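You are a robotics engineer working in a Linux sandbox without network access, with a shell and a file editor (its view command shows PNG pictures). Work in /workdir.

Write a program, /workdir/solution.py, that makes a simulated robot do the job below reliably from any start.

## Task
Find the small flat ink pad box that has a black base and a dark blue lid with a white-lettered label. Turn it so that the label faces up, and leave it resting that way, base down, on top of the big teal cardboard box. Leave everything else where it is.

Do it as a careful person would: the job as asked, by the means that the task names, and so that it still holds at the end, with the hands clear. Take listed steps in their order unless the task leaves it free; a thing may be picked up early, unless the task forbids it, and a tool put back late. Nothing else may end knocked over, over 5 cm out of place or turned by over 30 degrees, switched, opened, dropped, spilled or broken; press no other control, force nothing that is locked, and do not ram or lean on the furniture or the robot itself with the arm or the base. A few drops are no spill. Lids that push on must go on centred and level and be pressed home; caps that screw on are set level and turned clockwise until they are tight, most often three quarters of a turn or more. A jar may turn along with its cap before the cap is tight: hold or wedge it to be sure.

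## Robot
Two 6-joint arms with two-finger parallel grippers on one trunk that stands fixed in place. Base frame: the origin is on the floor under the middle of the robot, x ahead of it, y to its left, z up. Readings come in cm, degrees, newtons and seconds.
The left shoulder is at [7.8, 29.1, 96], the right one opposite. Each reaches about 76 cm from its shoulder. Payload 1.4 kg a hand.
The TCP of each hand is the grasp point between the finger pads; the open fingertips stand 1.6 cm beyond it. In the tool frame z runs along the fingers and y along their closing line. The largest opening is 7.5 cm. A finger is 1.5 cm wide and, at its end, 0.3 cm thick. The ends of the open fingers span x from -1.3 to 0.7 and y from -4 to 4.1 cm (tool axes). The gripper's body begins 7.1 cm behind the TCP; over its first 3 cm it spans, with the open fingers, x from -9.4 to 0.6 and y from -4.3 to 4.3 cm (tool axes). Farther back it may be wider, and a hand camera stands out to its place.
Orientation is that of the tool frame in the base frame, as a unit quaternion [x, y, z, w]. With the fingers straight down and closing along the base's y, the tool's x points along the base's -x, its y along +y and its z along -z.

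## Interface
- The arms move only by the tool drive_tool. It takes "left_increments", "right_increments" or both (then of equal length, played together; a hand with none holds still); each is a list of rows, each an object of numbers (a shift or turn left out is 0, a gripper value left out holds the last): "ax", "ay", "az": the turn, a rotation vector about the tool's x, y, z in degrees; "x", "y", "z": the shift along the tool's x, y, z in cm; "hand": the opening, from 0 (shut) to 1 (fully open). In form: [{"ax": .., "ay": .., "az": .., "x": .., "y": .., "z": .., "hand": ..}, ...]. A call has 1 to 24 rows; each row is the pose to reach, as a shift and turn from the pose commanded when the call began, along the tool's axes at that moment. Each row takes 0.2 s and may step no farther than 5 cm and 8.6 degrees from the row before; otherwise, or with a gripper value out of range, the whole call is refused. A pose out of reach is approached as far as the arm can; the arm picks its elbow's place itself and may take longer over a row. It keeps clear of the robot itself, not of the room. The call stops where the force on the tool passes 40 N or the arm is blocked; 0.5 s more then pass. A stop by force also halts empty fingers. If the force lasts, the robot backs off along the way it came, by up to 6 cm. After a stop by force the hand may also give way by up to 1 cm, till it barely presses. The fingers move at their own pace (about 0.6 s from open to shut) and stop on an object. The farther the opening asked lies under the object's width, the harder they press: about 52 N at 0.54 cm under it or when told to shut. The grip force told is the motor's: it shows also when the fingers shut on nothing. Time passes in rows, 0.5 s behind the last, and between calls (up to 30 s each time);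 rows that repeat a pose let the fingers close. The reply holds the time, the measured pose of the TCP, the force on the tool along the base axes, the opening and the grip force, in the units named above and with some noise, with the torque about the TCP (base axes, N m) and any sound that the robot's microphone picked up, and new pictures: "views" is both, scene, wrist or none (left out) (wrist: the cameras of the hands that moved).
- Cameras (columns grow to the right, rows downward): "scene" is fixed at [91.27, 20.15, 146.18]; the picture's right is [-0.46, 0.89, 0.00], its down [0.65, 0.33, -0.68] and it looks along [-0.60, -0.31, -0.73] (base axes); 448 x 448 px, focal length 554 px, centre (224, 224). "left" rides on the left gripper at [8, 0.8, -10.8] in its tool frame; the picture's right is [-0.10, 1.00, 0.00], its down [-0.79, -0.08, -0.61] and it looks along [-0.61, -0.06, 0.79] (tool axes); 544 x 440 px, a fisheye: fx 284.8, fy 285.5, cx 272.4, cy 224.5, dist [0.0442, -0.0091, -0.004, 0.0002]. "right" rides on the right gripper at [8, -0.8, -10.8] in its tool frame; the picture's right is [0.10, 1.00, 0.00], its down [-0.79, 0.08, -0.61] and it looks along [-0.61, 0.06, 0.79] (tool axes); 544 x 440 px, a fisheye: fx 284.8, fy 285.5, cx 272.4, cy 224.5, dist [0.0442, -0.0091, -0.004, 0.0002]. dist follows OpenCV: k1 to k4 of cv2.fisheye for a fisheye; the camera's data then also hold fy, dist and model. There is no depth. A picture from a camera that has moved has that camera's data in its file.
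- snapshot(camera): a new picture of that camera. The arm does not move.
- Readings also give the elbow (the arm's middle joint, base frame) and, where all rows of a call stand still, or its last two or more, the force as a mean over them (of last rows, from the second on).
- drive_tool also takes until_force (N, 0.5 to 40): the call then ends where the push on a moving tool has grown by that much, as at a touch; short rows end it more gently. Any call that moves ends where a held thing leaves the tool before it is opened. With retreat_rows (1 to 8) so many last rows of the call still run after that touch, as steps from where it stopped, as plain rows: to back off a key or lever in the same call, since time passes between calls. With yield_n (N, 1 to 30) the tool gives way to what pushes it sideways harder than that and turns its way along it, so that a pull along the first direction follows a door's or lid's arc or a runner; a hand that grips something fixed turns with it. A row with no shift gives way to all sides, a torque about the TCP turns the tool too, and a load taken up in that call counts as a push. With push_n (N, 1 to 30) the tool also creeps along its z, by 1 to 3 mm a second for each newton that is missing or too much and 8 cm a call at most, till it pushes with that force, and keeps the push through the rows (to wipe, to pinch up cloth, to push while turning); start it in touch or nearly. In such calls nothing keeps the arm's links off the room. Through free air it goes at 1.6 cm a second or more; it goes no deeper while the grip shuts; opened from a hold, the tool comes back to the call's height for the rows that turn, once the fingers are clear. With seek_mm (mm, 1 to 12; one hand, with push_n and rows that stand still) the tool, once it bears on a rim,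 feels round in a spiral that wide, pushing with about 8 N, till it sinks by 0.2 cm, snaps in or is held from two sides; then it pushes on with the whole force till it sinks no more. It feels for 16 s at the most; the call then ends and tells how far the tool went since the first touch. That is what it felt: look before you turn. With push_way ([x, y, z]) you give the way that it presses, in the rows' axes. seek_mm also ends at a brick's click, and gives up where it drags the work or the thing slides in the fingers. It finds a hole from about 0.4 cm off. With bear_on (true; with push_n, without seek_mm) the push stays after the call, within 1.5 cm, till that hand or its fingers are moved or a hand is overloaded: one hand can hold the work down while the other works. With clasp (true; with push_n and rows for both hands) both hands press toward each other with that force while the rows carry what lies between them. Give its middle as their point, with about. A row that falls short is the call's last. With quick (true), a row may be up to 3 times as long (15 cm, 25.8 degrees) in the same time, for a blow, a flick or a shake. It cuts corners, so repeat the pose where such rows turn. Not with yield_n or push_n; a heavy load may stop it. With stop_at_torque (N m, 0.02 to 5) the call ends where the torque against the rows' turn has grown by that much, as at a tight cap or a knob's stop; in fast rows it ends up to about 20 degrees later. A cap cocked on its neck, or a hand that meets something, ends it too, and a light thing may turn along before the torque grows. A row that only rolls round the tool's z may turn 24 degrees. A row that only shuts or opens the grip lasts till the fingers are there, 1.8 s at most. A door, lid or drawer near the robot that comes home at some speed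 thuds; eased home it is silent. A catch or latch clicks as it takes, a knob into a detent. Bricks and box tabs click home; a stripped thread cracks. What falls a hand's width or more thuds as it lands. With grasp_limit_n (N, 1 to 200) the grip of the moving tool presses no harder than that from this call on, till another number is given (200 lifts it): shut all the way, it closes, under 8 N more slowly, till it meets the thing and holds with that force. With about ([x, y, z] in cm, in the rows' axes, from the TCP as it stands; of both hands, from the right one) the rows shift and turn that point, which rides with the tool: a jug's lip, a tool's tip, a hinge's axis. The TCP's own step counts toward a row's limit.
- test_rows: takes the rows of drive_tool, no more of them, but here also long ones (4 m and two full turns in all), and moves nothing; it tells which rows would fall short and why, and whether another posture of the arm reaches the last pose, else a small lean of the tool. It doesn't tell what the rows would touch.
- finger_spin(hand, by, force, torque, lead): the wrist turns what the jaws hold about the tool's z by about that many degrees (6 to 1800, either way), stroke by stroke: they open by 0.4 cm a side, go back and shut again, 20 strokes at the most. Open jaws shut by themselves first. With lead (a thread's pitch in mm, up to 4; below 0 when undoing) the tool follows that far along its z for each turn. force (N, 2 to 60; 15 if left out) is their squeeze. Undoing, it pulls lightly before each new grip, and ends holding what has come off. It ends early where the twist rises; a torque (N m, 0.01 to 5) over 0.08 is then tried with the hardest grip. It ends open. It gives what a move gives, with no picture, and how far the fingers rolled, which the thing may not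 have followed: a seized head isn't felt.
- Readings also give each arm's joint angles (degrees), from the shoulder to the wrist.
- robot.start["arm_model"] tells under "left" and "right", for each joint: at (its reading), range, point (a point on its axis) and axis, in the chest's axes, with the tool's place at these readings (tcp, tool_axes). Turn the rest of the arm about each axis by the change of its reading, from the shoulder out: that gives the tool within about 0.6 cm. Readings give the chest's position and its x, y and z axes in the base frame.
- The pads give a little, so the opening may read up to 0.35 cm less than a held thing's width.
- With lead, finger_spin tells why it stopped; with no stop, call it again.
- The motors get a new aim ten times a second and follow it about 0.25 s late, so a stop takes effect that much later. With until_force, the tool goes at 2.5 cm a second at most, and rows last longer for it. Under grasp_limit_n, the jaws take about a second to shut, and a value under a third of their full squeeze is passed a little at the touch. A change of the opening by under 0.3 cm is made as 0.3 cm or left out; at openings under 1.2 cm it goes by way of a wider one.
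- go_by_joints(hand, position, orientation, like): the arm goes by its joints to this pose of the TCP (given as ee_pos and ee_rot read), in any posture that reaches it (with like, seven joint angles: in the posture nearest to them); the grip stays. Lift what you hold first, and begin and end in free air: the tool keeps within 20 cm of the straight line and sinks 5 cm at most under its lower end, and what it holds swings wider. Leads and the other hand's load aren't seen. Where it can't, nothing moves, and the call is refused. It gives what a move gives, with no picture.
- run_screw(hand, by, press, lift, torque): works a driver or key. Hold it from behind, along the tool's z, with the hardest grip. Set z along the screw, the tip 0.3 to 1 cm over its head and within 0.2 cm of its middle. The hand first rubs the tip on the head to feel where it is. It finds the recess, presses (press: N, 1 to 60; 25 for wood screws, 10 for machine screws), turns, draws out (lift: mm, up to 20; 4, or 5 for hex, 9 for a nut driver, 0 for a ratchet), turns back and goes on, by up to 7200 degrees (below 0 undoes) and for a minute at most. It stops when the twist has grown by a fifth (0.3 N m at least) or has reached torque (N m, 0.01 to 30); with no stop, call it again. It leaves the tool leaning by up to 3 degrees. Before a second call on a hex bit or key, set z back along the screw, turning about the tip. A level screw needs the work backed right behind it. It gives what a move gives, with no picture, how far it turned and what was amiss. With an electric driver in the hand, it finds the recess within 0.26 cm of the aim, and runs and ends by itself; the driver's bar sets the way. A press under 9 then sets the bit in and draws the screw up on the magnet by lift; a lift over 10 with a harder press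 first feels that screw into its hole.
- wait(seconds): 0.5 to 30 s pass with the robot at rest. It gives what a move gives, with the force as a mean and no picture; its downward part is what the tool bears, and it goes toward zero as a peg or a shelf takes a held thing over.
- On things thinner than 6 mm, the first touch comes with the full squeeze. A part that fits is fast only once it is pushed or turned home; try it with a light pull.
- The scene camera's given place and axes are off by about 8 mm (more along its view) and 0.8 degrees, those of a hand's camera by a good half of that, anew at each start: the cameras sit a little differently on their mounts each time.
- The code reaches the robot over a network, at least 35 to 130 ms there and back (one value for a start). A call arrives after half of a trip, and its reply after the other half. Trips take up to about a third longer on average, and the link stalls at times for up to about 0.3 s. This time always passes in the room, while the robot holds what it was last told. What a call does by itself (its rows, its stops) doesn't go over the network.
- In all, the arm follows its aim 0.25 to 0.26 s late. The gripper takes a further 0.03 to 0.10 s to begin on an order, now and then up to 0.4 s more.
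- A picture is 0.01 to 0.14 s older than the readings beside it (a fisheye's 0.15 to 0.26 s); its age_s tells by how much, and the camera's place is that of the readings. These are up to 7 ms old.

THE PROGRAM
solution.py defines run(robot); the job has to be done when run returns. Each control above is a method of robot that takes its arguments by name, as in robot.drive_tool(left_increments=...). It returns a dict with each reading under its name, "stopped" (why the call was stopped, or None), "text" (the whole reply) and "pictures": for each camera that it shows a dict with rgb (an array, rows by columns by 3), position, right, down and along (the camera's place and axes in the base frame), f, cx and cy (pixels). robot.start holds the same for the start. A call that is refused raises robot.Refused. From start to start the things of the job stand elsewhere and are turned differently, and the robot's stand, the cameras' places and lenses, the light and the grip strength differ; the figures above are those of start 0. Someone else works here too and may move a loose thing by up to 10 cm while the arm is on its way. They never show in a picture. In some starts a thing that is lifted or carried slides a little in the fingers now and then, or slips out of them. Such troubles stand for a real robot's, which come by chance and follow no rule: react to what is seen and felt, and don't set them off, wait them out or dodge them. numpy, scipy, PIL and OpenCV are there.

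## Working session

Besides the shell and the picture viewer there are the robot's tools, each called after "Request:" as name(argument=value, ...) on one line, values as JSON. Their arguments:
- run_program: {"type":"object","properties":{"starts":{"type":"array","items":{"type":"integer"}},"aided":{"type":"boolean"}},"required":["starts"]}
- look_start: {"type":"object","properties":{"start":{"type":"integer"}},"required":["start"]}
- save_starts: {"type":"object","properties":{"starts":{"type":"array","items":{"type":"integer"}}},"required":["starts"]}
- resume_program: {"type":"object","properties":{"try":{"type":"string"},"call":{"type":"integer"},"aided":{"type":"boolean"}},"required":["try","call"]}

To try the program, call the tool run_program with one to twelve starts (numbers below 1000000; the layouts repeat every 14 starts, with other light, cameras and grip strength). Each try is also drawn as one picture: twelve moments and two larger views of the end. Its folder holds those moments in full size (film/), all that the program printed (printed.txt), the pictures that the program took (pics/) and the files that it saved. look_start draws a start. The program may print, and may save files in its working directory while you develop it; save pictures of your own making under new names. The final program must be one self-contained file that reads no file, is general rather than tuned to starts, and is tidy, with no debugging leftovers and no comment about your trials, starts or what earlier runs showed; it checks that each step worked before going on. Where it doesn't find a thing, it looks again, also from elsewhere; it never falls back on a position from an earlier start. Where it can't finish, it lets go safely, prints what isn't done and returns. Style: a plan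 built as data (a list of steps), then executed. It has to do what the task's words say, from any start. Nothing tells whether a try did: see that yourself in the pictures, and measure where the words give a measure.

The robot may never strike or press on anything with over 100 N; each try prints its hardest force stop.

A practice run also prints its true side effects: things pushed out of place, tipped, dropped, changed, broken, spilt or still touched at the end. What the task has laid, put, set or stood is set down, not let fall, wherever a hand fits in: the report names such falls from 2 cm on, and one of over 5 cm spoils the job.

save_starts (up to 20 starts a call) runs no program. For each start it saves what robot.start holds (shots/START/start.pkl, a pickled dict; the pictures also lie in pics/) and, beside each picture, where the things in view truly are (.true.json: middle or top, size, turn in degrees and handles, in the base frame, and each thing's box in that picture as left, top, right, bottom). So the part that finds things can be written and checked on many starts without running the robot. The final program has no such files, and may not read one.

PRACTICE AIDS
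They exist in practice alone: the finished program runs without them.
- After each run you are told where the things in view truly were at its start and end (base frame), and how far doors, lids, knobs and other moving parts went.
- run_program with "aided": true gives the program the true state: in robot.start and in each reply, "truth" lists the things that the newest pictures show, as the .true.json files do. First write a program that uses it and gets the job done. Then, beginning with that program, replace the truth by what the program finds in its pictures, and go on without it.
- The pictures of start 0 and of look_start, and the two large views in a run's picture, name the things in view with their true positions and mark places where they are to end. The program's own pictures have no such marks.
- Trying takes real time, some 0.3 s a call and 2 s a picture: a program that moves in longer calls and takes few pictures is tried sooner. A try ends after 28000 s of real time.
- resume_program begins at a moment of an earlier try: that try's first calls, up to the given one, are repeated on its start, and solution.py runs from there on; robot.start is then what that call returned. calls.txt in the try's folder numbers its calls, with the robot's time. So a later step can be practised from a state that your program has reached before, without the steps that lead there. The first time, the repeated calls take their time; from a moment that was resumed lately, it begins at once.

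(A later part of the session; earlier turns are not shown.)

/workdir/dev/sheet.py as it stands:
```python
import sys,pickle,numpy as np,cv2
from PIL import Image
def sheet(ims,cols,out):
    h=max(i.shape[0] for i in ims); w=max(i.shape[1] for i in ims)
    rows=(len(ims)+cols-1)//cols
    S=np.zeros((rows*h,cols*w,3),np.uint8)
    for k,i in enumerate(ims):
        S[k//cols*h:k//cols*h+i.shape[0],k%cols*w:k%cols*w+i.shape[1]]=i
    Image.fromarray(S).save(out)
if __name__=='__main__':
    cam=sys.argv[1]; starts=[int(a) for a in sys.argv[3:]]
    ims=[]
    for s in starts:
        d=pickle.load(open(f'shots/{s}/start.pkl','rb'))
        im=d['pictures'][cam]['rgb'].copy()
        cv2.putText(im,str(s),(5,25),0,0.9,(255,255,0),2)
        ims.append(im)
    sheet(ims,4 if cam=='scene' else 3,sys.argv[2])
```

```bash
cd /workdir && cat src/p2_vision.py
```

```text
# ---------------------------------------------------------------- pictures

def sample(image, pixels):
    pixels = pixels.astype(np.float32)
    return cv2.remap(image, pixels[..., 0], pixels[..., 1], cv2.INTER_LINEAR,
                     borderMode=cv2.BORDER_REPLICATE)


def camera_pose(picture):
    axes = np.stack([picture[name] for name in ("right", "down", "along")], axis=1)
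    return frame(picture["position"], Rotation.from_matrix(axes).as_matrix())


class View:
    """A picture, the camera that took it, and maps of the colours that matter."""

    def __init__(self, picture, pose=None):
        self.pose = camera_pose(picture) if pose is None else pose
        self.focal = np.array([picture["f"], picture.get("fy", picture["f"])])
        self.centre = np.array([picture["cx"], picture["cy"]]) - 0.5
        self.fisheye = [*picture["dist"][::-1], 1] if picture.get("model") == "fisheye" else None
        self.rgb = cv2.GaussianBlur(np.asarray(picture["rgb"], np.float32), (0, 0), 0.6)
        r, g, b = np.moveaxis(self.rgb, 2, 0)
        self.blue = np.minimum((b - r) / (b + r + 20), 1.6 * (b - g) / (b + g + 20))
        self.teal = np.minimum((g - r) / (g + r + 20), 0.4 - 2 * (b - g) / (b + g + 20))
        self.wood = (r - b > 0.2 * r + 6) & (g > 0.42 * r) & (g < 1.02 * r) & (g > b)
        self.seen = np.ones(r.shape, np.uint8)
        if self.fisheye:
            rows, columns = np.indices(r.shape)
            self.seen[np.hypot(columns - self.centre[0], rows - self.centre[1])
                      > 1.04 * self.focal[0]] = 0

    @property
    def origin(self):
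        return place_of(self.pose)

    def scale_at(self, places):
        """Pixels to the centimetre at these places."""
        return self.focal[0] / np.linalg.norm(places - self.origin, axis=-1)

    def project(self, points):
        local = (points - self.origin) @ self.pose[:3, :3]
        if not self.fisheye:
            return local[..., :2] / np.maximum(local[..., 2:], 1e-3) * self.focal + self.centre
        radius = np.linalg.norm(local[..., :2], axis=-1, keepdims=True) + 1e-9
        angle = np.arctan2(radius, local[..., 2:])
        bent = angle * np.polyval(self.fisheye, np.minimum(angle, 1.3) ** 2)
        return local[..., :2] * bent / radius * self.focal + self.centre

    def rays(self, pixels):
        flat = (pixels - self.centre) / self.focal
        bent = np.linalg.norm(flat, axis=-1, keepdims=True) + 1e-9
        angle = bent if self.fisheye else np.arctan(bent)
        for _ in range(6 if self.fisheye else 0):
            angle = bent / np.polyval(self.fisheye, angle ** 2)
        return np.concatenate([flat * np.sin(angle) / bent, np.cos(angle)], -1) @ self.pose[:3, :3].T

    def shows(self, pixels, border=0):
        size = np.array(self.seen.shape[::-1]) - 1
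        inside = ((pixels >= border) & (pixels <= size - border)).all(-1)
        column, row = np.moveaxis(np.clip(pixels, 0, size).round().astype(int), -1, 0)
        return inside & (self.seen[row, column] > 0)

    def hide(self, points, margin):
        """Leaves out what a convex body with these corners covers."""
        hull = cv2.convexHull(self.project(points).round().astype(np.int32))
        cv2.fillConvexPoly(self.seen, hull, 0)
        cv2.polylines(self.seen, [hull], True, 0, 2 * margin)

    def hide_gripper(self, tool, opening):
        for finger in on_fingers(np.vstack([FRONT_RIM[0], FINGER_OUTLINE]), opening):
            outline = self.project(carried(tool, finger))
            rim = np.vstack([outline, outline[[-1, 0]] + [0, 60]]).round().astype(np.int32)
            cv2.fillPoly(self.seen, [rim], 0)
            cv2.polylines(self.seen, [rim], True, 0, 3)
        self.seen[int(self.project(carried(tool, FRONT_RIM[:1] * [1, 0, 1]))[0, 1]):] = 0

    def black(self, pixels):
        """How black each pixel is, against the brightness round the given pixels."""
        value = self.rgb.max(2)
        bright = np.percentile(sample(value, pixels[None]), 80)
        warmth = (self.rgb[..., 0] - self.rgb[..., 2]) / (value + 30)
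        return np.clip(np.minimum((0.8 - value / bright) / 0.25, (0.3 - warmth) / 0.15), 0, 1)


def camera_mount(picture, tool):
    """Where a hand's camera truly sits in the tool frame, from the outline of its open fingers."""
    view = View(picture, inverse(tool) @ camera_pose(picture))
    points, ways = [], []
    for side, corners in zip((-1, 1), on_fingers(FINGER_OUTLINE, FULL_OPENING)):
        for a, b, count in zip(corners, corners[1:], (12, 6, 8, 2, 6, 8, 8)):
            points.append(a + np.outer((np.arange(count) + 0.5) / count, b - a))
            ways.append(np.tile(side * unit(b - a), (count, 1)))
    points, ways = np.vstack(points), np.vstack(ways)
    normals = unit(view.project(points + 0.01 * ways) - view.project(points))[:, ::-1] * [-1, 1]

    across, along = np.arange(-1.2, 1.21, 0.08), np.arange(-2.0, 2.01, 0.2)
    shifts = np.stack(np.meshgrid(across, across, along), -1).reshape(-1, 3) @ view.pose[:3, :3].T
    pixels = view.project(points - shifts[:, None])
    level = np.log(cv2.GaussianBlur(view.rgb, (0, 0), 1.2) + 20)
    contrast = (sample(level, pixels + 2 * normals) - sample(level, pixels - 2 * normals)).max(2)
    shift = shifts[np.argmax(np.clip(contrast, -0.3, 0.4).mean(1))]

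    for reach in (4, 2):
        steps = np.arange(-reach - 1, reach + 1.01, 0.25)
        pixels = view.project(points - shift)
        profile = sample(view.rgb, pixels[:, None] + steps[:, None] * normals[:, None])
        slope = np.linalg.norm(profile[:, 8:] - profile[:, :-8], axis=2)
        weight = np.maximum(slope - 0.7 * slope.max(1, keepdims=True), 0) + 1e-9
        edges = pixels + (weight @ steps[4:-4] / weight.sum(1))[:, None] * normals
        clear = slope.max(1) > 12
        fit = least_squares(lambda s: ((view.project(points - s) - edges) * normals).sum(1) * clear,
                            shift, loss="cauchy", f_scale=0.7)
        shift = fit.x
    return frame(shift) @ view.pose, np.mean(clear & (np.abs(fit.fun) < 1.0))


# ---------------------------------------------------------------- finding things

Sighting = namedtuple("Sighting", "score pose")
GREYOUT = 1.0
PAD_RESTS = np.array([*spin(X, [0, 30, 60, EDGE_TILT, 135, 180]), spin(Y, 83)])
LID_POINTS = rounded_box(*LID, 0.2)
PAD_POINTS = np.vstack([LID_POINTS, rounded_box(*BASE, 0.2)])
UNIT_GRID = np.array(list(itertools.product(np.linspace(-0.9, 0.9, 7), repeat=3)))


def blobs(view, colour, seed_levels, least_pixels):
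    """Filled masks of the patches of a colour, each cut at a share of its own strength."""
    found = []
    for seed_level in seed_levels:
        seeds = ((colour > seed_level) & (view.seen > 0)).astype(np.uint8)
        count, labels, stats, _ = cv2.connectedComponentsWithStats(seeds)
        for k in sorted(range(1, count), key=lambda k: -stats[k, cv2.CC_STAT_AREA])[:12]:
            seed = labels == k
            if seed.sum() < least_pixels or any(mask[seed].mean() > 0.3 for mask in found):
                continue
            wide = (colour > 0.45 * np.median(colour[seed])) & (view.seen > 0)
            parts = cv2.connectedComponents(wide.astype(np.uint8))[1]
            part = (parts == np.bincount(parts[seed & wide]).argmax()).astype(np.uint8)
            contours = cv2.findContours(part, cv2.RETR_EXTERNAL, cv2.CHAIN_APPROX_SIMPLE)[0]
            found.append(cv2.drawContours(part, contours, -1, 1, -1).astype(np.float32))
    return found


def pixels_round(view, pixel, radius, count):
    steps = np.linspace(-radius, radius, count)
    pixels = np.stack(np.meshgrid(steps, steps), -1).reshape(-1, 2)
    pixels = pixel + pixels[np.linalg.norm(pixels, axis=1) <= radius]
    return pixels[view.shows(pixels)]


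def centre_of(mask):
    return np.argwhere(mask > 0).mean(0)[::-1]


def on_level(view, pixel, heights):
    """Where a pixel's ray comes down to these heights."""
    ray = view.rays(pixel)
    return view.origin + np.multiply.outer((heights - view.origin[2]) / min(ray[2], -0.05), ray)


def climb(score, pose, view, stride, rounds):
    """Pattern search for the best place and heading of an upright or resting thing."""
    sight = unit(place_of(pose) - view.origin)
    across = unit(np.cross(sight, view.pose[:3, 1]))
    ways = np.zeros((4, 6))
    ways[:3, :3], ways[3, 5] = [across, np.cross(sight, across), 3 * sight], 12
    ways = np.vstack([np.zeros(6), ways, -ways, ways[1:3].sum(0), -ways[1:3].sum(0)])
    for _ in range(rounds):
        trials = nudged(pose, stride * ways)
        scores = score(trials)
        pose = trials[np.argmax(scores)]
        stride *= 0.6 if np.argmax(scores) == 0 else 1
        if stride < 0.04:
            break
    return Sighting(scores.max(), pose)


def match_pad(view, mask, supports):
    """The resting pose of the pad that explains a blue patch best, and how well it does."""
    middle = centre_of(mask)
    distance = np.linalg.norm(on_level(view, middle, np.mean(supports) + 1.5) - view.origin)
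    pixels = pixels_round(view, middle, 7.5 * view.focal[0] / distance, 64)
    rays = view.rays(pixels)
    blue = sample(mask, pixels[None])[0]
    black = sample(view.black(pixels), pixels[None])[0] * (1 - blue)
    outside = mask.sum() * (distance * 63 / 15 / view.focal[0]) ** 2 - blue.sum()

    def parts(poses):
        lid, base = (ray_depths(view.origin, rays, poses, *part) for part in (LID, BASE))
        return (lid < base).astype(np.float32), (base < lid).astype(np.float32)

    def score(poses):
        lid, base = parts(poses)
        agreed = lid @ blue + 0.6 * base @ black
        claimed = lid @ (1 - blue) + blue.sum() + max(outside, 0) + 0.6 * base.sum(1) + 1
        floating = np.abs(foot_of(poses, PAD_HALF)[:, None] - supports).min(1)
        return agreed / claimed - 0.006 * floating ** 2

    starts = []
    for support, rest in itertools.product(supports, PAD_RESTS):
        poses = spin(UP, np.arange(0, 360, 15)) @ rest
        poses[:, :3, 3] = on_level(view, middle, support - foot_of(rest, PAD_HALF))
        lid = parts(poses)[0] + 1e-6
        drawn = lid @ pixels / lid.sum(1, keepdims=True)
        poses[:, :3, 3] = [on_level(view, 2 * middle - at, poses[0, 2, 3]) for at in drawn]
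        scores = score(poses)
        starts += [Sighting(scores[k], poses[k]) for k in np.argsort(-scores)[:2]]
    starts.sort(key=lambda s: -s.score)
    return max((climb(score, s.pose, view, 0.4, 24) for s in starts[:6]), key=lambda s: s.score)


def paleness(view, mask, radius):
    """Zero for a dark blue patch with black beside it, and more for lighter blue things."""
    value = view.rgb.max(2)
    bright = np.percentile(sample(value, pixels_round(view, centre_of(mask), radius, 32)[None]), 80)
    rim = cv2.dilate(mask, np.ones((7, 7))) > cv2.dilate(mask, np.ones((3, 3)))
    return (2.0 * max(np.median(view.rgb[mask > 0, 1]) / bright - 0.52, 0)
            + 0.4 * max(np.percentile(value[rim], 10) / bright - 0.5, 0))


def pad_sightings(view, table, box):
    """The blue patches that could be the pad, best first."""
    found = []
    for mask in blobs(view, view.blue, (0.25, 0.11), 12):
        middle, supports = centre_of(mask), [table]
        top = box[2, 3] + BOX_HALF[2]
        if distance_to_box(on_level(view, middle, top), box, BOX_HALF) < 3:
            supports.append(top)
        places = on_level(view, middle, np.array(supports) + 1.5)
        scales = view.scale_at(places)
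        areas = mask.sum() / scales ** 2
        if (within_reach(places) & (areas > 1.5) & (areas < 60)).any():
            doubt = paleness(view, mask, 7.5 * scales[0])
            if doubt < 0.4:
                score, pose = match_pad(view, mask, np.array(supports))
                found.append(Sighting(score - doubt, pose))
    return sorted(found, key=lambda s: -s.score)


def box_sighting(view, table, expected=None):
    """The pose of the teal box that explains a teal patch best, or None."""
    found = []
    for mask in blobs(view, view.teal, (0.14,), 150):
        place = on_level(view, centre_of(mask), table + 1.4 * BOX_HALF[2])
        distance = np.linalg.norm(place - view.origin)
        if within_reach(place) and mask.sum() * (distance / view.focal[0]) ** 2 > 12:
            found.append((mask, place, distance))
    if not found:
        return None
    mask, place, distance = max(found, key=lambda f: f[0].sum())
    mask = np.maximum.reduce([m for m, p, _ in found if np.linalg.norm(p - place) < 14])
    pixels = pixels_round(view, centre_of(mask), view.focal[0] * np.arctan(17 / distance), 80)
    rays = view.rays(pixels)
    teal = sample(mask, pixels[None])[0]
    # Grey, white or blue pixels may belong to something in front of the box, so they count less.
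    other = (1 - teal) * (0.3 + 0.7 * sample(view.wood.astype(np.float32), pixels[None])[0])

    def score(poses):
        box = np.isfinite(ray_depths(view.origin, rays, poses, -BOX_HALF, BOX_HALF))
        doubt = 0.002 * (foot_of(poses, BOX_HALF) - table) ** 2
        if expected is not None:
            doubt += 0.004 * np.minimum(np.linalg.norm(place_of(poses - expected), axis=1), 6)
        return box @ teal / (teal.sum() + box @ other + 1) - doubt

    poses = frame([*place[:2], table + BOX_HALF[2]]) @ spin(UP, np.arange(0, 180, 30))
    starts = [*poses] if expected is None else [*poses, expected]
    best = max((climb(score, pose, view, 1.5, 12) for pose in starts), key=lambda s: s.score)
    return climb(score, best.pose, view, 0.5, 40)


def silhouette(view, body, pose):
    """Points along the outline of a convex body, their pixels and the outward normals there."""
    corners = carried(pose, body) - view.origin
    sight = unit(corners.mean(0))
    across = unit(np.cross(view.pose[:3, 1], sight))
    flat = corners @ np.stack([across, np.cross(sight, across)], 1) / (corners @ sight)[:, None]
    hull = body[cv2.convexHull(flat.astype(np.float32), returnPoints=False)[:, 0]]
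    ends = view.project(carried(pose, hull))
    points, ways = [np.zeros((0, 3))], [np.zeros((0, 3))]
    for k in range(len(hull)):
        count = int(np.linalg.norm(ends[k] - ends[k - 1]) / 3)
        if count > 1:
            way = hull[k] - hull[k - 1]
            points.append(hull[k - 1] + np.outer((np.arange(count) + 0.5) / count, way))
            ways.append(np.tile(unit(way), (count, 1)))
    points, ways = np.vstack(points), np.vstack(ways)
    pixels = view.project(carried(pose, points))
    normals = unit(view.project(carried(pose, points + 0.01 * ways)) - pixels)[:, ::-1] * [1, -1]
    return points, pixels, normals


def edge_offsets(view, member, pixels, normals, reach):
    """How far out along each normal a thing's colour ends, and how clearly it does."""
    steps = np.arange(-reach - 3, reach + 3.01, 0.5)
    lines = pixels[:, None] + steps[:, None] * normals[:, None]
    aside = normals[:, None, ::-1] * [1, -1]
    member, rgb = (sum(sample(image, lines + k * aside) for k in (-1, 0, 1)) / 3
                   for image in (member, view.rgb))
    drop = np.lib.stride_tricks.sliding_window_view(member, 13, axis=1) @ np.sign(6 - np.arange(13)) / 6
    best = np.argmax(drop * (1 - 0.3 * (steps[6:-6] / reach) ** 2), axis=1)
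    window = rgb[np.arange(len(best))[:, None], best[:, None] + np.arange(13)]
    window = window - GREYOUT * window.mean(2, keepdims=True)
    outer = window[:, -2:].mean(1, keepdims=True)
    change = window[:, :2].mean(1, keepdims=True) - outer
    share = np.clip(((window - outer) * change).sum(2) / ((change ** 2).sum(2) + 1), 0, 1)
    return steps[best] + 0.5 * share.sum(1) - 0.25, drop[np.arange(len(drop)), best]


def fit_outline(view, body, member, pose, reaches, leeway):
    """Fits a body's outline to the edge of its colour; the score is the share that agrees.

    leeway is the turn from the given pose that weighs as much as a pixel of misfit.
    """
    step = np.zeros(6)
    for reach in reaches:
        points, pixels, normals = silhouette(view, body, nudged(pose, step))
        visible = view.shows(pixels - 2 * normals, 5)
        if visible.sum() < 20:
            return Sighting(0.0, pose)
        offsets, clearness = edge_offsets(view, member, pixels, normals, reach)
        edges = pixels + offsets[:, None] * normals
        used = visible & (clearness > 0.3) & view.shows(edges - 2 * normals, 5)

        def misfit(trial):
            return ((view.project(carried(nudged(pose, trial), points)) - edges) * normals).sum(1)

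        for _ in range(4):
            now = misfit(step)
            slopes = np.stack([misfit(step + 1e-3 * way) - now for way in np.eye(6)], 1) / 1e-3
            weights = used / (1 + (now / (0.25 * reach)) ** 2)
            hold = np.diag([0.3] * 3 + [leeway ** -2] * 3)
            step = step - np.linalg.solve(slopes.T * weights @ slopes + hold,
                                          slopes.T * weights @ now + hold @ step)
    return Sighting(np.sum(used & (np.abs(misfit(step)) < 1.5)) / visible.sum(), nudged(pose, step))


def share_shown(view, pose, half):
    return view.shows(view.project(carried(pose, half * UNIT_GRID))).mean()


def membership(view, colour, pose, half):
    """A colour's map, scaled to run from 0 to 1 for the thing at this pose."""
    pixels = view.project(carried(pose, half * UNIT_GRID))
    values = sample(colour, pixels[None])[0][view.shows(pixels)]
    level = max(np.percentile(values, 70) if len(values) else 0.0, 0.12)
    return np.clip((colour / level - 0.15) / 0.5, 0, 1)


def fit_pad(view, pose, reaches, leeway):
    """The pad's exact pose: by the lid's outline from the label side, else by its whole outline."""
    member, body = membership(view, view.blue, pose, PAD_HALF), LID_POINTS
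    if unit(view.origin - place_of(pose)) @ pose[:3, 2] < 0.25:
        around = view.project(carried(pose, np.vstack([1.5 * PAD_POINTS, 2 * PAD_POINTS])))
        member, body = np.maximum(member, view.black(around)), PAD_POINTS
    return fit_outline(view, body, member, pose, reaches, leeway)


def fit_box(view, pose):
    member = membership(view, view.teal, pose, BOX_HALF)
    return fit_outline(view, SIGNS * BOX_HALF, member, pose, (14, 7, 3), 1.0)




def locate_box(view, table, expected):
    """The box's pose, or None where the view shows too little of it."""
    found = box_sighting(view, table, expected)
    if found is None or found.score < 0.7 or share_shown(view, found.pose, BOX_HALF) < 0.4:
        return None
    if not view.fisheye:
        found.pose[:3, 3] = on_level(view, view.project(place_of(found.pose)), table + BOX_HALF[2])
        return found.pose
    fit = fit_box(view, found.pose)
    return fit.pose if fit.score > 0.5 else found.pose


def follow_pad(view, expected, leeway):
    """The pad's pose where it is at most a few centimetres from the expected one, or None."""
    sight = place_of(expected) - view.origin
    shifts = [view.rays(centre_of(mask)) * np.linalg.norm(sight) - sight
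              for mask in blobs(view, view.blue, (0.2,), 200)]
    best = Sighting(0.55, None)
    for shift in [0 * sight, *sorted(shifts, key=np.linalg.norm)[:2]]:
        if best.score < 0.85 and np.linalg.norm(shift) < 4:
            fit = fit_pad(view, frame(shift) @ expected, (12, 12, 6, 3, 2), leeway)
            best = max(best, fit, key=lambda s: s.score)
    return best.pose
```

```bash
cd /workdir && cat src/p3_site.py
```

```text
# ---------------------------------------------------------------- the table, and planning on it

def grasp_poses():
    """Tool poses in the pad's frame: across either span, from either face, at several slants."""
    slant = np.array([-50, -45, -38, -25, -10, 10, 20, 28, 32, 36, 40, 44])
    tools = spin(Y, slant)
    tips = carried(tools, np.array([FRONT_RIM[-1], BACK_RIM[0]]))[..., 2].max(-1)
    tools[:, 0, 3], tools[:, 2, 3] = -0.5 * np.sin(np.radians(slant)), PAD_HALF[2] - 0.4 - tips
    sides = spin(X, [[180], [0]]) @ spin(UP, [0, 90, 180, 270])
    return (sides.reshape(-1, 1, 4, 4) @ tools).reshape(-1, 4, 4)


def hand_points():
    """Points all over the open hand, the fingertips first."""
    rim = np.vstack([FRONT_RIM, BACK_RIM, [[-3, 2.7, -5.5], [-6.5, 2.7, -5.5], [-2, 1.7, -3.3]]])
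    body = SIGNS * [5.0, 4.3, 1.5] + [-4.4, 0, -8.6]
    camera = SIGNS * [1.0, 1.8, 1.0] + [8.6, 0, -11.6]
    wrist = WRIST_IN_TOOL + 7 * spin(UP, np.arange(0, 360, 45))[:, :3, 0]
    points = np.vstack([*on_fingers(rim, FULL_OPENING), body, camera, wrist])
    return points[np.argsort(-points[:, 2])]


GRASPS = grasp_poses()
HAND_POINTS = hand_points()
FINGERTIPS = np.sum(HAND_POINTS[:, 2] > -2)
REGRASP_COST = 7.0
CELL = 0.25
MAP_CORNER = np.array([10.0, -60.0])
MAP_CELLS = np.stack(np.indices((360, 480)), -1) * CELL + MAP_CORNER


def span_of(grasp):
    """The width of the pad between the fingers."""
    return 2 * np.abs(grasp[..., :3, 1]) @ PAD_HALF


def backed(tools, distance):
    return tools @ frame(-distance * UP)


def raised(poses, height):
    return frame(np.multiply.outer(height, UP)) @ poses


def resting(poses):
    """The pad's poses, shifted up or down till their lowest corner is at height zero."""
    return raised(poses, -foot_of(poses, PAD_HALF))


def room_round(free):
    return cv2.distanceTransform(np.pad(free, 1).astype(np.uint8), cv2.DIST_L2, 5)[1:-1, 1:-1] * CELL


class Site:
    """What is known of the table, the teal box and the bare wood round them."""

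    def __init__(self):
        self.table = USUAL_TABLE_HEIGHT
        self.box, self.box_found = frame(np.zeros(3)), False
        self.to_clutter = self.room = None

    @property
    def box_top(self):
        return self.box @ frame(BOX_HALF[2] * UP)

    def map_from(self, views):
        """Maps how far each cell is from any thing, and how much plain wood lies round it.

        The floor is wood too, but its plank lines keep it from being plain.
        """
        cells = np.dstack([MAP_CELLS, np.full(MAP_CELLS.shape[:2], self.table)])
        empty, rooms = False, []
        for view in views:
            pixels = view.project(cells)
            level = np.log(cv2.GaussianBlur(view.rgb[..., 1], (0, 0), 0.8) + 10)
            steps = cv2.morphologyEx(level, cv2.MORPH_GRADIENT, np.ones((3, 3)))
            wood, plain = (view.shows(pixels) & (sample(image.astype(np.float32), pixels) > 0.5)
                           for image in (view.wood, view.wood & (steps < 0.13)))
            empty |= wood
            rooms.append(room_round(plain))
        self.to_clutter, self.room = room_round(empty), np.max(rooms, 0)

    def carries(self, pad):
        """Whether the pad lies label up on the box, with all its corners over the top."""
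        on_top = inverse(self.box_top) @ pad
        corners = carried(on_top, SIGNS * PAD_HALF)
        return (on_top[2, 2] > 0.95 and abs(on_top[2, 3] - PAD_HALF[2]) < 2.0
                and (np.abs(corners[:, :2]) < BOX_HALF[:2] + 0.2).all())

    def effort(self, hand, tools):
        """What speaks against working at each tool pose; inf where it cannot be done."""
        flat = tools.reshape(-1, 4, 4)
        cost = np.full(len(flat), np.inf)
        index = np.flatnonzero(flat[:, 2, 2] < -0.5)
        index = index[hand.joints(flat[index])[1] > 1.5]
        for part in np.array_split(index, len(index) // 4000 + 1):
            tool = flat[part]
            way = np.stack([tool, backed(tool, 3), backed(tool, 8), raised(tool, 4)])
            slack = hand.joints(way)[1].min(0)
            points = carried(way[:3], HAND_POINTS)
            heights = points[0, ..., 2] - self.table
            over_table = heights[:, FINGERTIPS:].min(1)
            off_box = distance_to_box(points, self.box, BOX_HALF).min((0, 2))
            cells = np.clip((points[0, ..., :2] - MAP_CORNER) / CELL, 0, np.array(self.room.shape) - 1)
            crowding = np.clip(1.5 - self.to_clutter[tuple(cells.astype(int).T)].T, 0, 1)
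            total = (16 / np.maximum(slack, 1) + 4 * np.exp(-np.maximum(over_table, 0))
                     + 3 * np.exp(-np.maximum(off_box, -1) / 0.7)
                     + 0.3 * (crowding * np.clip(2.2 - heights / 2.2, 0, 1)).sum(1))
            cost[part] = np.where((slack > 1.5) & (over_table > 0.3) & (off_box > -0.7), total, np.inf)
        return cost.reshape(tools.shape[:-2])

    def places_on_box(self):
        """Label-up poses on the box, and their costs: the middle and the level are best."""
        shifts = np.array(list(itertools.product((0, -1.2, 1.2, -2.4, 2.4), (0, -1, 1), [0])))
        leans = np.array([0 * X, *(a * axis for a in (-10, -5, 5, 10) for axis in (X, Y))])
        poses = (frame(shifts)[:, None, None] @ spin(UP, np.arange(0, 360, 12))[:, None]
                 @ resting(turned(leans)))
        corners = np.abs(carried(poses, SIGNS * PAD_HALF)[..., :2])
        margin = (BOX_HALF[:2] - corners).min((-1, -2))
        cost = (0.4 * (shifts ** 2).sum(1)[:, None, None] + 0.04 * (leans ** 2).sum(1)
                + np.maximum(1.5 - margin, 0))
        return self.box_top @ poses[margin > 0.8], cost[margin > 0.8]

    def places_on_table(self, pad):
        """Flat and on-edge poses on the bare spots nearest to the pad, and their costs."""
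        stride = int(3 / CELL)
        spots, room = MAP_CELLS[::stride, ::stride].reshape(-1, 2), self.room[::stride, ::stride].ravel()
        cost = 0.06 * np.linalg.norm(spots - place_of(pad)[:2], axis=1) + 2 / np.maximum(room - 4, 0.1)
        chosen = [k for k in np.argsort(cost) if room[k] > 5 and cost[k] < 4][:48]
        rests = resting(spin(X, [0, -5, 5, -EDGE_TILT, EDGE_TILT]))
        poses = (frame(np.c_[spots[chosen], np.full(len(chosen), self.table)])[:, None, None]
                 @ spin(UP, np.arange(0, 360, 15))[:, None] @ rests)
        costs = np.broadcast_to(cost[chosen, None, None] + [0, 1, 1, 1, 1], poses.shape[:3])
        return poses.reshape(-1, 4, 4), costs.ravel()


class Route:
    """The cheapest way to get the pad onto the box, by way of the table where it must be."""

    def __init__(self, site, hands, pad):
        self.site = site
        on_box, box_cost = site.places_on_box()
        self.stops, stop_cost = site.places_on_table(pad)

        def efforts(places):
            return np.stack([site.effort(hand, places[:, None] @ GRASPS) for hand in hands], 1)

        grip_cost = 0.3 * span_of(GRASPS) - 1.3 * np.abs(GRASPS[:, 2, 2])
        at_stops = efforts(self.stops)
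        holding = (efforts(on_box) + box_cost[:, None, None]).min(0)
        for _ in range(3):
            onward = (at_stops + grip_cost + holding).min((1, 2), initial=np.inf)
            self.stop_cost = stop_cost + REGRASP_COST + onward
            holding = np.minimum(holding, (at_stops + self.stop_cost[:, None, None]).min(0, initial=np.inf))
        total = efforts(pad[None])[0] + grip_cost + holding
        side, grasp = np.unravel_index(np.argmin(total), total.shape)
        self.hand, self.grasp, self.cost = hands[side], GRASPS[grasp], total.min()
        if not np.isfinite(self.cost):
            raise Setback("no way to fetch the pad and bring it to the box")

    def place(self, tool, grasp):
        """The tool pose at which to leave the pad as it is now held, and whether it is on the box."""
        on_box, box_cost = self.site.places_on_box()
        tools = np.concatenate([on_box, self.stops]) @ grasp
        distance, angle = gap_between(tool, tools)
        cost = (self.site.effort(self.hand, tools) + np.concatenate([box_cost, self.stop_cost])
                + np.minimum(0.7 * distance + 0.06 * angle, 3.5) + 0.004 * angle)
        if not np.isfinite(cost.min()):
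            raise Setback("no place within reach to put the pad down")
        return tools[np.argmin(cost)], np.argmin(cost) < len(on_box)


def at_cruise(site, tools):
    """The tool poses, raised where needed so that the hand and its load pass over the box."""
    lowest = np.minimum(carried(tools, HAND_POINTS)[..., 2].min(-1), tools[..., 2, 3] - 2)
    return raised(tools, np.maximum(site.table + 2 * BOX_HALF[2] + 4.0 - lowest, 0))


def viewpoint(site, hands, pad, seen_at):
    """A hand and a tool pose that bring the pad into clear view, at seen_at in the tool frame."""
    options = []
    for hand in hands:
        ahead, aside = (place_of(pad) - shoulder_of(hand.name))[:2]
        headings = np.degrees(np.arctan2(aside, ahead)) + np.arange(-45, 46, 15)
        tools = frame(place_of(pad)) @ aimed(headings[:, None], np.arange(0, 56, 8)) @ frame(-seen_at)
        tools = at_cruise(site, tools.reshape(-1, 4, 4))
        sights = unit(place_of(tools @ hand.mount) - place_of(pad))
        hidden = np.isfinite(ray_depths(place_of(pad) + UP, sights, site.box[None],
                                        -BOX_HALF, BOX_HALF - UP))[0]
        cost = (20 / np.maximum(hand.joints(tools)[1], 0.2) + 6 * hidden
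                - 3 * np.abs(sights @ pad[:3, 2]) + 12 * (sights[:, 2] - 0.75) ** 2
                + 0.04 * np.minimum(gap_between(hand.pose, tools)[0], 25))
        options.append((cost.min(), hand, tools[np.argmin(cost)]))
    return min(options, key=lambda option: option[0])[1:]
```

```bash
cd /workdir && cat src/p4_job.py; cat src/debug.py
```

```text
# ---------------------------------------------------------------- moving

GRIP_FORCE = 28.0
ROW_KEYS = ("x", "y", "z", "ax", "ay", "az")


def line(start, goal):
    change = np.r_[place_of(goal) - place_of(start), turn_of(goal @ inverse(start))]
    return nudged(start, np.outer(np.linspace(0, 1, 200), change))


def paced(path, speed=1.0):
    """The poses of a fine path to reach row by row, so that it begins and ends gently."""
    distance, angle = gap_between(path[:-1], path[1:])
    length = np.cumsum(np.maximum(distance / 3.2, angle / 7.0)) / speed
    share = np.linspace(0, 1, int(1.5 * length[-1] + 1.9) + 1)[1:]
    return path[1:][np.searchsorted(length[:-1], length[-1] * share ** 2 * (3 - 2 * share))]


class Hand:
    """One arm with its gripper and camera.

    Its poses are the readings, turned about the TCP by the sag that its pictures have shown.
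    """

    def __init__(self, robot, name):
        self.robot, self.name, self.reading = robot, name, robot.start
        self.sag = np.eye(3)
        self.mount, self.mount_quality = camera_mount(robot.start["pictures"][name], self.as_read(self.pose))

    @property
    def pose(self):
        axes = Rotation.from_quat(self.reading[f"{self.name}_ee_rot"]).as_matrix()
        return frame(self.reading[f"{self.name}_ee_pos"], self.sag @ axes)

    @property
    def opening(self):
        return self.reading[f"{self.name}_width"]

    def as_read(self, tools):
        return frame(place_of(tools), self.sag.T @ tools[..., :3, :3])

    def joints(self, tools):
        return joints_at(self.name, self.as_read(tools))

    def level_by(self, view, upright):
        """Learns the sag from a thing known to be upright; corrects the view and the thing's pose."""
        before = self.pose
        sag = turned(np.degrees(np.cross(upright[:3, 2], UP))) @ frame(np.zeros(3), self.sag)
        if np.linalg.norm(turn_of(sag)) < 12:
            self.sag = sag[:3, :3]
        change = self.pose @ inverse(before)
        view.pose = change @ view.pose
        return change @ upright

    def drive(self, rows, **options):
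        try:
            self.reading = self.robot.drive_tool(**{f"{self.name}_increments": rows}, **options)
        except self.robot.Refused as refusal:
            raise Setback(f"the {self.name} arm refused a move: {refusal}") from refusal
        return self.reading["stopped"]

    def follow(self, tools):
        origin, poses = self.as_read(self.pose), self.as_read(tools)
        for first in range(0, len(poses), 24):
            part = poses[first:first + 24]
            steps = inverse(origin) @ part
            stopped = self.drive([dict(zip(ROW_KEYS, row)) for row in
                                  np.hstack([place_of(steps), turn_of(steps)]).tolist()])
            if stopped:
                raise Setback(f"the {self.name} arm stopped: {stopped}")
            origin = part[-1]

    def slide(self, goal, speed=0.4):
        self.follow(paced(line(self.pose, goal), speed))

    def travel(self, site, goal):
        """Rises clear of the things, crosses over by the joints and comes down to the goal."""
        distance, angle = gap_between(self.pose, goal)
        if distance < 4 and angle < 12:
            self.slide(goal)
            return
        ends = self.joints(at_cruise(site, np.stack([self.pose, goal])))[0]
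        across = tool_at(self.name, np.linspace(*ends, 400))
        across = at_cruise(site, frame(place_of(across), self.sag @ across[:, :3, :3]))
        self.follow(np.concatenate([paced(line(self.pose, across[0])), paced(across),
                                    paced(line(across[-1], goal), 0.6)]))

    def press_down(self):
        """Creeps down till the load rests on something."""
        self.drive([{"z": 0.0}] * 14, push_n=2.5, push_way=(-self.as_read(self.pose)[2, :3]).tolist())

    def shut(self):
        self.drive([{"hand": 0.0}] * 3, grasp_limit_n=GRIP_FORCE)

    def open(self):
        self.drive([{"hand": 1.0}] * 3)

    def look(self, calibrate=False):
        self.drive([{"z": 0.0}], views="wrist")
        picture = self.reading["pictures"][self.name]
        if calibrate and self.opening > FULL_OPENING - 0.1:
            mount, quality = camera_mount(picture, self.as_read(self.pose))
            if quality > self.mount_quality - 0.1:
                self.mount, self.mount_quality = mount, quality
        view = View(picture, self.pose @ self.mount)
        view.hide_gripper(self.pose, self.opening)
        return view


# ---------------------------------------------------------------- the job

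ROUNDS = 10
PARKING = np.array([22.0, 36.0, 103.0])
FAR_LOOK, NEAR_LOOK = np.array([-3.0, 0.0, 25.0]), np.array([2.0, 0.0, 15.5])
SEARCH_PLACES = [(52, 0), (52, 28), (52, -28), (35, 15), (35, -15), (70, 15), (70, -15)]


class Job:
    """The steps of the job, and what they have found out so far."""

    def __init__(self, robot):
        self.robot = robot
        self.hands = [Hand(robot, name) for name in SIDES]
        self.site = Site()
        self.pad = None
        self.fell = False
        self.route = self.hand = self.grasp = self.taken_from = None

    # Looking

    def scene(self):
        view = View(self.robot.snapshot(camera="scene")["pictures"]["scene"])
        self.note_box(view)
        return view

    def note_box(self, view, hand=None):
        box = locate_box(view, self.site.table, self.site.box if self.site.box_found else None)
        if box is not None:
            self.site.box, self.site.box_found = hand.level_by(view, box) if hand else box, True
        return box is not None

    def park(self, spare=None):
        for hand in self.hands:
            home = frame(PARKING * [1, SIDES[hand.name], 1]) @ aimed(0, 0)
            if hand is not spare and gap_between(hand.pose, home)[0] > 4:
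                hand.travel(self.site, home)

    def look_at(self, pad, seen_at, hands):
        hand, tool = viewpoint(self.site, hands, pad, seen_at)
        self.park(spare=hand)
        hand.travel(self.site, tool)
        view = hand.look(calibrate=True)
        self.note_box(view, hand)
        return view

    def wider_views(self):
        yield self.scene()
        self.park()
        yield self.scene()
        for place in SEARCH_PLACES:
            yield self.look_at(frame([*place, self.site.table]), FAR_LOOK, self.hands)

    def pads_in(self, view):
        return [found.pose for found in pad_sightings(view, self.site.table, self.site.box)[:2]
                if found.score > 0.45]

    def inspect(self, guess):
        """Looks over a place, and closely at what could be the pad; tells whether it is there."""
        site = self.site
        overview = self.look_at(guess, FAR_LOOK, self.hands)
        for rough in self.pads_in(overview):
            view = self.look_at(rough, NEAR_LOOK, self.hands)
            for pose in self.pads_in(view):
                fit = fit_pad(view, pose, (6, 4, 3, 2), 5.0)
                if fit.score > 0.75 and np.linalg.norm(place_of(fit.pose - rough)) < 10:
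                    self.pad = fit.pose
                    if abs(foot_of(self.pad, PAD_HALF) - site.table) < 4:
                        site.table = foot_of(self.pad, PAD_HALF)
                    site.map_from([overview, view])
                    return site.box_found
        return False

    def find_things(self):
        if self.pad is not None and self.inspect(self.pad):
            return
        for view in self.wider_views():
            if any(self.inspect(guess) for guess in self.pads_in(view)):
                return
        raise Setback("the ink pad was not found" if self.site.box_found else "the box was not found")

    def sight_pad(self, view, expected, leeway):
        pad = follow_pad(view, expected, leeway)
        if pad is None:
            raise Setback("the pad is not where it was")
        self.pad = pad

    # Fetching

    def choose_route(self):
        self.route = Route(self.site, self.hands, self.pad)
        self.park(spare=self.route.hand)
        self.hand, self.grasp = self.route.hand, self.route.grasp

    def come_near(self):
        self.hand.travel(self.site, backed(self.pad @ self.grasp, 8))
        self.sight_pad(self.hand.look(), self.pad, 3.0)

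    def close_in(self, standoff, tolerance):
        """Steers the open fingers to a distance from the grasp, along its line."""
        for _ in range(5):
            self.hand.slide(backed(self.pad @ self.grasp, standoff))
            self.sight_pad(self.hand.look(), self.pad, 1.0)
            goal = backed(self.pad @ self.grasp, standoff)
            if (np.abs(place_of(inverse(goal) @ self.hand.pose)) < tolerance).all():
                return
        raise Setback("the fingers do not line up with the pad")

    def holds_pad(self):
        return self.taken_from is not None and abs(self.hand.opening - span_of(self.grasp)) < 0.8

    def check_hold(self):
        """Feels and sees how the pad sits in the fingers now."""
        if not self.holds_pad():
            raise Setback("the pad is not between the fingers")
        self.sight_pad(view := self.hand.look(), self.hand.pose @ inverse(self.grasp), 2.0)
        self.grasp = inverse(self.pad) @ self.hand.pose
        return view

    def grip(self):
        self.hand.shut()
        self.taken_from = self.hand.pose
        if not self.holds_pad():
            raise Setback("the fingers missed the pad")

    def lift(self):
        self.hand.slide(raised(backed(self.hand.pose, 3), 1.5))
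        self.check_hold()

    # Putting down

    def hover(self, height, tolerance):
        """Brings the pad level over its place, by what the hand's camera shows there."""
        goal, on_box = self.route.place(raised(self.hand.pose, -height), self.grasp)
        for _ in range(6):
            self.hand.travel(self.site, raised(goal, height))
            view = self.check_hold()
            box_seen = not on_box or self.note_box(view, self.hand)
            if not box_seen:
                self.scene()
            goal, on_box = self.route.place(raised(self.hand.pose, -height), self.grasp)
            distance, angle = gap_between(self.hand.pose, raised(goal, height))
            if box_seen and distance < tolerance and angle < 4 * tolerance:
                return
        raise Setback("the pad does not come to lie over its place")

    def set_down(self):
        self.hand.press_down()
        self.check_hold()

    def release(self):
        self.hand.open()
        self.taken_from, self.fell = None, False
        self.withdraw()

    def withdraw(self):
        hand, self.hand = self.hand, None
        hand.slide(raised(backed(hand.pose, 3), 3))

    def put_back(self):
        self.hand.travel(self.site, raised(backed(self.taken_from, 2), 3))
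        self.hand.press_down()
        self.pad = self.hand.pose @ inverse(self.grasp)

    def note_loss(self):
        self.hand.open()
        if self.taken_from is not None:
            self.pad = frame([*place_of(self.hand.pose)[:2], self.site.table + PAD_HALF[2]])
            self.taken_from, self.fell = None, True

    # Plans

    def transfer_plan(self):
        return [
            ("choose a hand and a grasp", self.choose_route, ()),
            ("come near the pad", self.come_near, ()),
            ("line up with the pad", self.close_in, (5.0, [0.8, 0.6, 1.0])),
            ("come close to the pad", self.close_in, (2.8, [0.4, 0.3, 0.6])),
            ("put the fingers round the pad", self.close_in, (0.0, [0.35, 0.45, 0.3])),
            ("grip the pad", self.grip, ()),
            ("lift the pad", self.lift, ()),
            ("carry the pad over its place", self.hover, (4.5, 2.0)),
            ("lower the pad", self.hover, (2.0, 1.0)),
            ("set the pad down", self.set_down, ()),
            ("let go and withdraw", self.release, ()),
        ]

    def recovery_plan(self):
        if self.hand is None:
            return []
        if self.holds_pad():
            return [("put the pad back", self.put_back, ()), ("let go and withdraw", self.release, ())]
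        return [("open the empty hand", self.note_loss, ()), ("withdraw", self.withdraw, ())]


def execute(plan):
    """Runs the steps in their order; gives what went wrong, or None."""
    for name, step, arguments in plan:
        print(name)
        try:
            step(*arguments)
        except Setback as setback:
            print(f"Could not {name}: {setback}.")
            return str(setback)
    return None


def run(robot):
    job = Job(robot)
    troubles = []
    for _ in range(ROUNDS):
        trouble = execute([("find the box and the pad", job.find_things, ())])
        if not trouble and not job.fell and job.site.carries(job.pad):
            execute([("draw the hands clear", job.park, ())])
            print("Done: the ink pad lies label up on the teal box.")
            return
        trouble = trouble or execute(job.transfer_plan())
        if trouble:
            troubles.append(trouble)
            for _ in range(3):
                execute(job.recovery_plan())
            if troubles.count(trouble) > 2:
                break
    execute([("draw the hands clear", job.park, ())])
    print("Not done: the ink pad does not lie label up on the teal box.")

# ================= dev only =================
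import pickle, time, traceback, os
np.set_printoptions(precision=2, suppress=True, linewidth=200)
_LOG = []; _EV = []; _T = {}
def _truth(r):
    for x in r.get('truth', []) or []:
        if x['name'] == 'supply box': _T['box'] = x
        if x['name'] == 'ink pad case':
            if 'red' not in _T and x['tilt'] < 5 and x['centre'][2] < 76 and not any('grasp_limit_n' in l[1] for l in _LOG): _T['red'] = np.array(x['centre'])
            if 'red' not in _T or np.linalg.norm(np.array(x['centre']) - _T['red']) > 0.3: _T['pad'] = x
class _Spy:
    def __init__(s, robot): s.r = robot; s.start = robot.start; s.Refused = robot.Refused; _truth(robot.start)
    def __getattr__(s, n):
        def f(**kw):
            r = getattr(s.r, n)(**kw); _LOG.append((n, kw, r)); _truth(r)
            if r.get('stopped'): print('   STOP', r['stopped'])
            if 'push_n' in kw or 'grasp_limit_n' in kw:
                h = 'left' if 'left_increments' in kw else 'right'
                print('   ', len(_LOG), [k for k in kw if 'incr' not in k], r['clock'], r[h + '_ee_pos'], r[h + '_width'], r[h + '_finger_force'], r[h + '_force'])
            return r
        return f
def _desc(P): return f"{place_of(P).round(1)} tilt {np.degrees(np.arccos(np.clip(P[2,2],-1,1))):.1f} yaw {np.degrees(np.arctan2(P[1,0],P[0,0]))%180:.0f}"
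def _tr(k): return f"| true {_T[k]['centre']} {_T[k]['tilt']} {_T[k]['yaw']%180:.0f}" if k in _T else ''
def _wrap(name, key):
    f = globals()[name]
    def g(view, *a, **k):
        r = f(view, *a, **k); _EV.append((len(_LOG), name, view.pose, a, [tuple(x) for x in (r if isinstance(r, list) else [r] if r else [])]))
        if r is None or (isinstance(r, list) and not r): print('  ', len(_LOG), name, None); return r
        for x in (r[:2] if isinstance(r, list) else [r]): print('  ', len(_LOG), name, f'{x.score:.2f}', _desc(x.pose), _tr(key))
        return r
    globals()[name] = g
for _n, _k in (('fit_pad', 'pad'), ('fit_box', 'box'), ('pad_sightings', 'pad'), ('box_sighting', 'box')): _wrap(_n, _k)
_ri = Route.__init__
def _rinit(s, site, hands, pad):
    t = time.time(); _ri(s, site, hands, pad)
    print('   route', s.hand.name, 'sag', turn_of(frame(np.zeros(3), s.hand.sag)).round(1), 'cost %.1f' % s.cost, 'slant %.0f' % np.degrees(np.arcsin(s.grasp[2, 0])), 'span %.1f' % span_of(s.grasp), 'stops', len(s.stops), 'table %.1f' % site.table, '%.1fs' % (time.time() - t))
Route.__init__ = _rinit
_rp = Route.place
def _rplace(s, tool, grasp):
    r = _rp(s, tool, grasp); P = r[0] @ inverse(grasp)
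    print('   place', r[1], _desc(P), 'on box', place_of(inverse(s.site.box_top) @ P).round(1) if r[1] else '', 'slack %.1f' % s.hand.joints(r[0])[1], 'gap %.1f %.0f' % gap_between(tool, r[0]), 'grasp', place_of(grasp), 'slant %.0f' % np.degrees(np.arcsin(grasp[2, 0])))
    return r
Route.place = _rplace
_sl = Hand.slide
def _slide(s, goal, *a):
    d = place_of(inverse(goal) @ s.pose); _sl(s, goal, *a); print('   slide', -d, 'miss', place_of(inverse(goal) @ s.pose), '%.1f' % gap_between(goal, s.pose)[1], s.reading['clock'])
Hand.slide = _slide
_run = run
def run(robot):
    spy = _Spy(robot)
    try: _run(spy)
    except Exception: traceback.print_exc(); print(traceback.format_exc()[-600:])
    try:
        if type(robot).__name__ != 'Fake': pickle.dump((robot.start, _LOG, _EV), open('log.pkl', 'wb'))
    except Exception as e: print(e)
    print('.' * 2600); print('calls', len(_LOG), 'clock', [r['clock'] for _, _, r in _LOG if 'clock' in r][-1:])
```

```bash
cd /workdir && cat dev/tight.py dev/load.py dev/show.py dev/lg.sh; ls runs; dev/lg.sh runs/009_start10 | head -80
```

```text
exec(open('dev/load.py').read())
def finger(step,outer):
    P=[]
    for z in np.arange(1.6,-5.51,-step/1.0).tolist()+[-5.5]:
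        xb=np.interp(-z,-BACK_RIM[:,2],BACK_RIM[:,0]);t=np.interp(-z,-BACK_RIM[:,2],BACK_RIM[:,1])
        for x in np.linspace(xb,.65,int((.65-xb)/step)+2): P.append([x,t*outer,z])
    return np.array(P)
OUT=finger(.35,1);IN=finger(.2,0);IN=IN[IN[:,2]>-4.5]
REST=HAND_POINTS[HAND_POINTS[:,2]<-6]
for s in (10,3,13,4,8):
    st,P,B,T=shot(s);clip=frame([x for x in T if x['name']=='clip box'][0]['centre'])@spin(UP,45) if any(x['name']=='clip box' for x in T) else None
    res=[]
    for b,up,phi,psi,op in itertools.product((36,44,50,54),(0,.6,1.2,1.8),(0,-5,-10,-15,-20,5,10,15,20),(0,-4,-8,4,8),(7.5,7.0)):
        tool=spin(Y,b);tips=carried(tool,np.array([FRONT_RIM[-1],BACK_RIM[0]]))[:,2].max()
        tool[0,3]=-.5*np.sin(np.radians(b))-up;tool[2,3]=.85-.4-tips
        base=[P@spin(X,180)@spin(UP,k) for k in (90,270)];base=[x for x in base if (x@tool)[2,2]<-.6][0]
        G=base@spin(X,psi)@spin(UP,phi)@tool
        sl=joints_at('left',G)[1]
        if sl<2: continue
        F=[carried(inverse(P)@G,f) for f in on_fingers(IN,op)]
        F=[f[(np.abs(f[:,1])<2.1)&(np.abs(f[:,2])<.8)] for f in F]
        if min(map(len,F))<12: continue
        if min(f[:,2].min() for f in [carried(inverse(P)@G,f) for f in on_fingers(IN,op)])<-.85: continue
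        g=[np.abs(f[:,0]).min()-3.1 for f in F];gap=np.mean(g)
        sh=sum(np.sign(f[0,0])*x for f,x in zip(F,g))/2
        G=frame(-sh*P[:3,0])@G
        pts=np.vstack([*on_fingers(OUT,op),REST])
        c=min(distance_to_box(carried(backed(G,d),pts),B,BOX_HALF).min() for d in (0,1,2,3,5))
        res.append((c,gap,min(map(len,F))*.04,sl,b,up,phi,psi,op))
    R=np.array(res);print('layout',s,' clearance gap area slack b up phi psi op')
    sq=R[(R[:,6]==0)&(R[:,7]==0)]
    print(R[(R[:,4]==36)&(R[:,5]==0)&(R[:,6]==0)&(R[:,7]==0)&(R[:,8]==7.5)]); print(sq[np.argsort(-sq[:,0])[:2]])
    if s in (10,3):
        for lim in (5,10,15,20):
            Q=R[(np.abs(R[:,6])<=lim)&(R[:,1]>.33)]; print(lim);print(Q[np.argsort(-Q[:,0])[:3]])
import sys,pickle,json,time,glob;sys.path.insert(0,'/workdir/dev')
exec(''.join(open(f).read() for f in sorted(glob.glob('/workdir/src/p*.py'))))
np.set_printoptions(precision=2,suppress=True,linewidth=200)
from sheet import sheet
def true_poses(T):
    pad=[x for x in T if x['name']=='ink pad case' and x['size'][0]>6.1 and abs(x['size'][2]-1.7)<.01]; box=[x for x in T if x['name']=='supply box']
    P=frame(pad[0]['centre'])@spin(UP,pad[0]['yaw'])@spin(X,-pad[0]['tilt']) if pad else None
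    B=frame(box[0]['centre'])@spin(UP,box[0]['yaw']) if box else None
    return P,B
def shot(s):
    st=pickle.load(open(f'/workdir/shots/{s}/start.pkl','rb'));T=json.load(open(f'/workdir/shots/{s}/pics/000_scene.true.json'))['things']
    return st,*true_poses(T),T
# show.py run calls... : wrist/scene pictures of these calls with the fitted outlines
exec(open('/workdir/dev/load.py').read())

class U(pickle.Unpickler):
    def find_class(s,m,n): return Sighting if n=='Sighting' else super().find_class(m,n)
def load(run): return U(open(glob.glob(f'/workdir/runs/{run}*/log.pkl')[0],'rb')).load()
def overlay(LOG,EV,k,z=1):
    pics=LOG[k-1][2]['pictures'];pic=list(pics.values())[0]
    im=cv2.resize(pic['rgb'],None,fx=z,fy=z,interpolation=cv2.INTER_CUBIC)
    for n,name,pose,a,r in EV:
        if n!=k or not r: continue
        v=View(pic,pose)
        for x in map(Sighting._make,r[:2]):
            body=SIGNS*BOX_HALF if 'box' in name else LID_POINTS
            px=silhouette(v,body,x.pose)[1]
            for p in px: cv2.circle(im,tuple(((p+.5)*z-.5).round().astype(int)),0 if z==1 else 1,(0,255,0) if 'fit' in name else (255,0,0),-1)
    cv2.putText(im,str(k),(5,25),0,0.9,(255,255,0),2)
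    return im
if __name__=='__main__':
    ims=[]
    for a in sys.argv[1:]:
        if ':' in a: run,a=a.split(':');st,LOG,EV=load(run)
        ims.append(overlay(LOG,EV,int(a)))
    sheet(ims,3,'/workdir/dev/a.png')
#!/bin/bash
# lg.sh RUN [from to]
grep -v -e '^\.\.\.' -e '_sighting' /workdir/runs/$1/printed.txt | cut -c1-150 | sed -e 's/  */ /g' | sed -n "${2:-1},${3:-400}p"
002_start13
003_start13
004_start7
005_start0
005_start10
005_start15
005_start20
005_start3
005_start8
007_start7
008_start0
008_start1
008_start3
008_start5
009_start10
009_start12
009_start2
009_start4grep: /workdir/runs/runs/009_start10/printed.txt: No such file or directory
```

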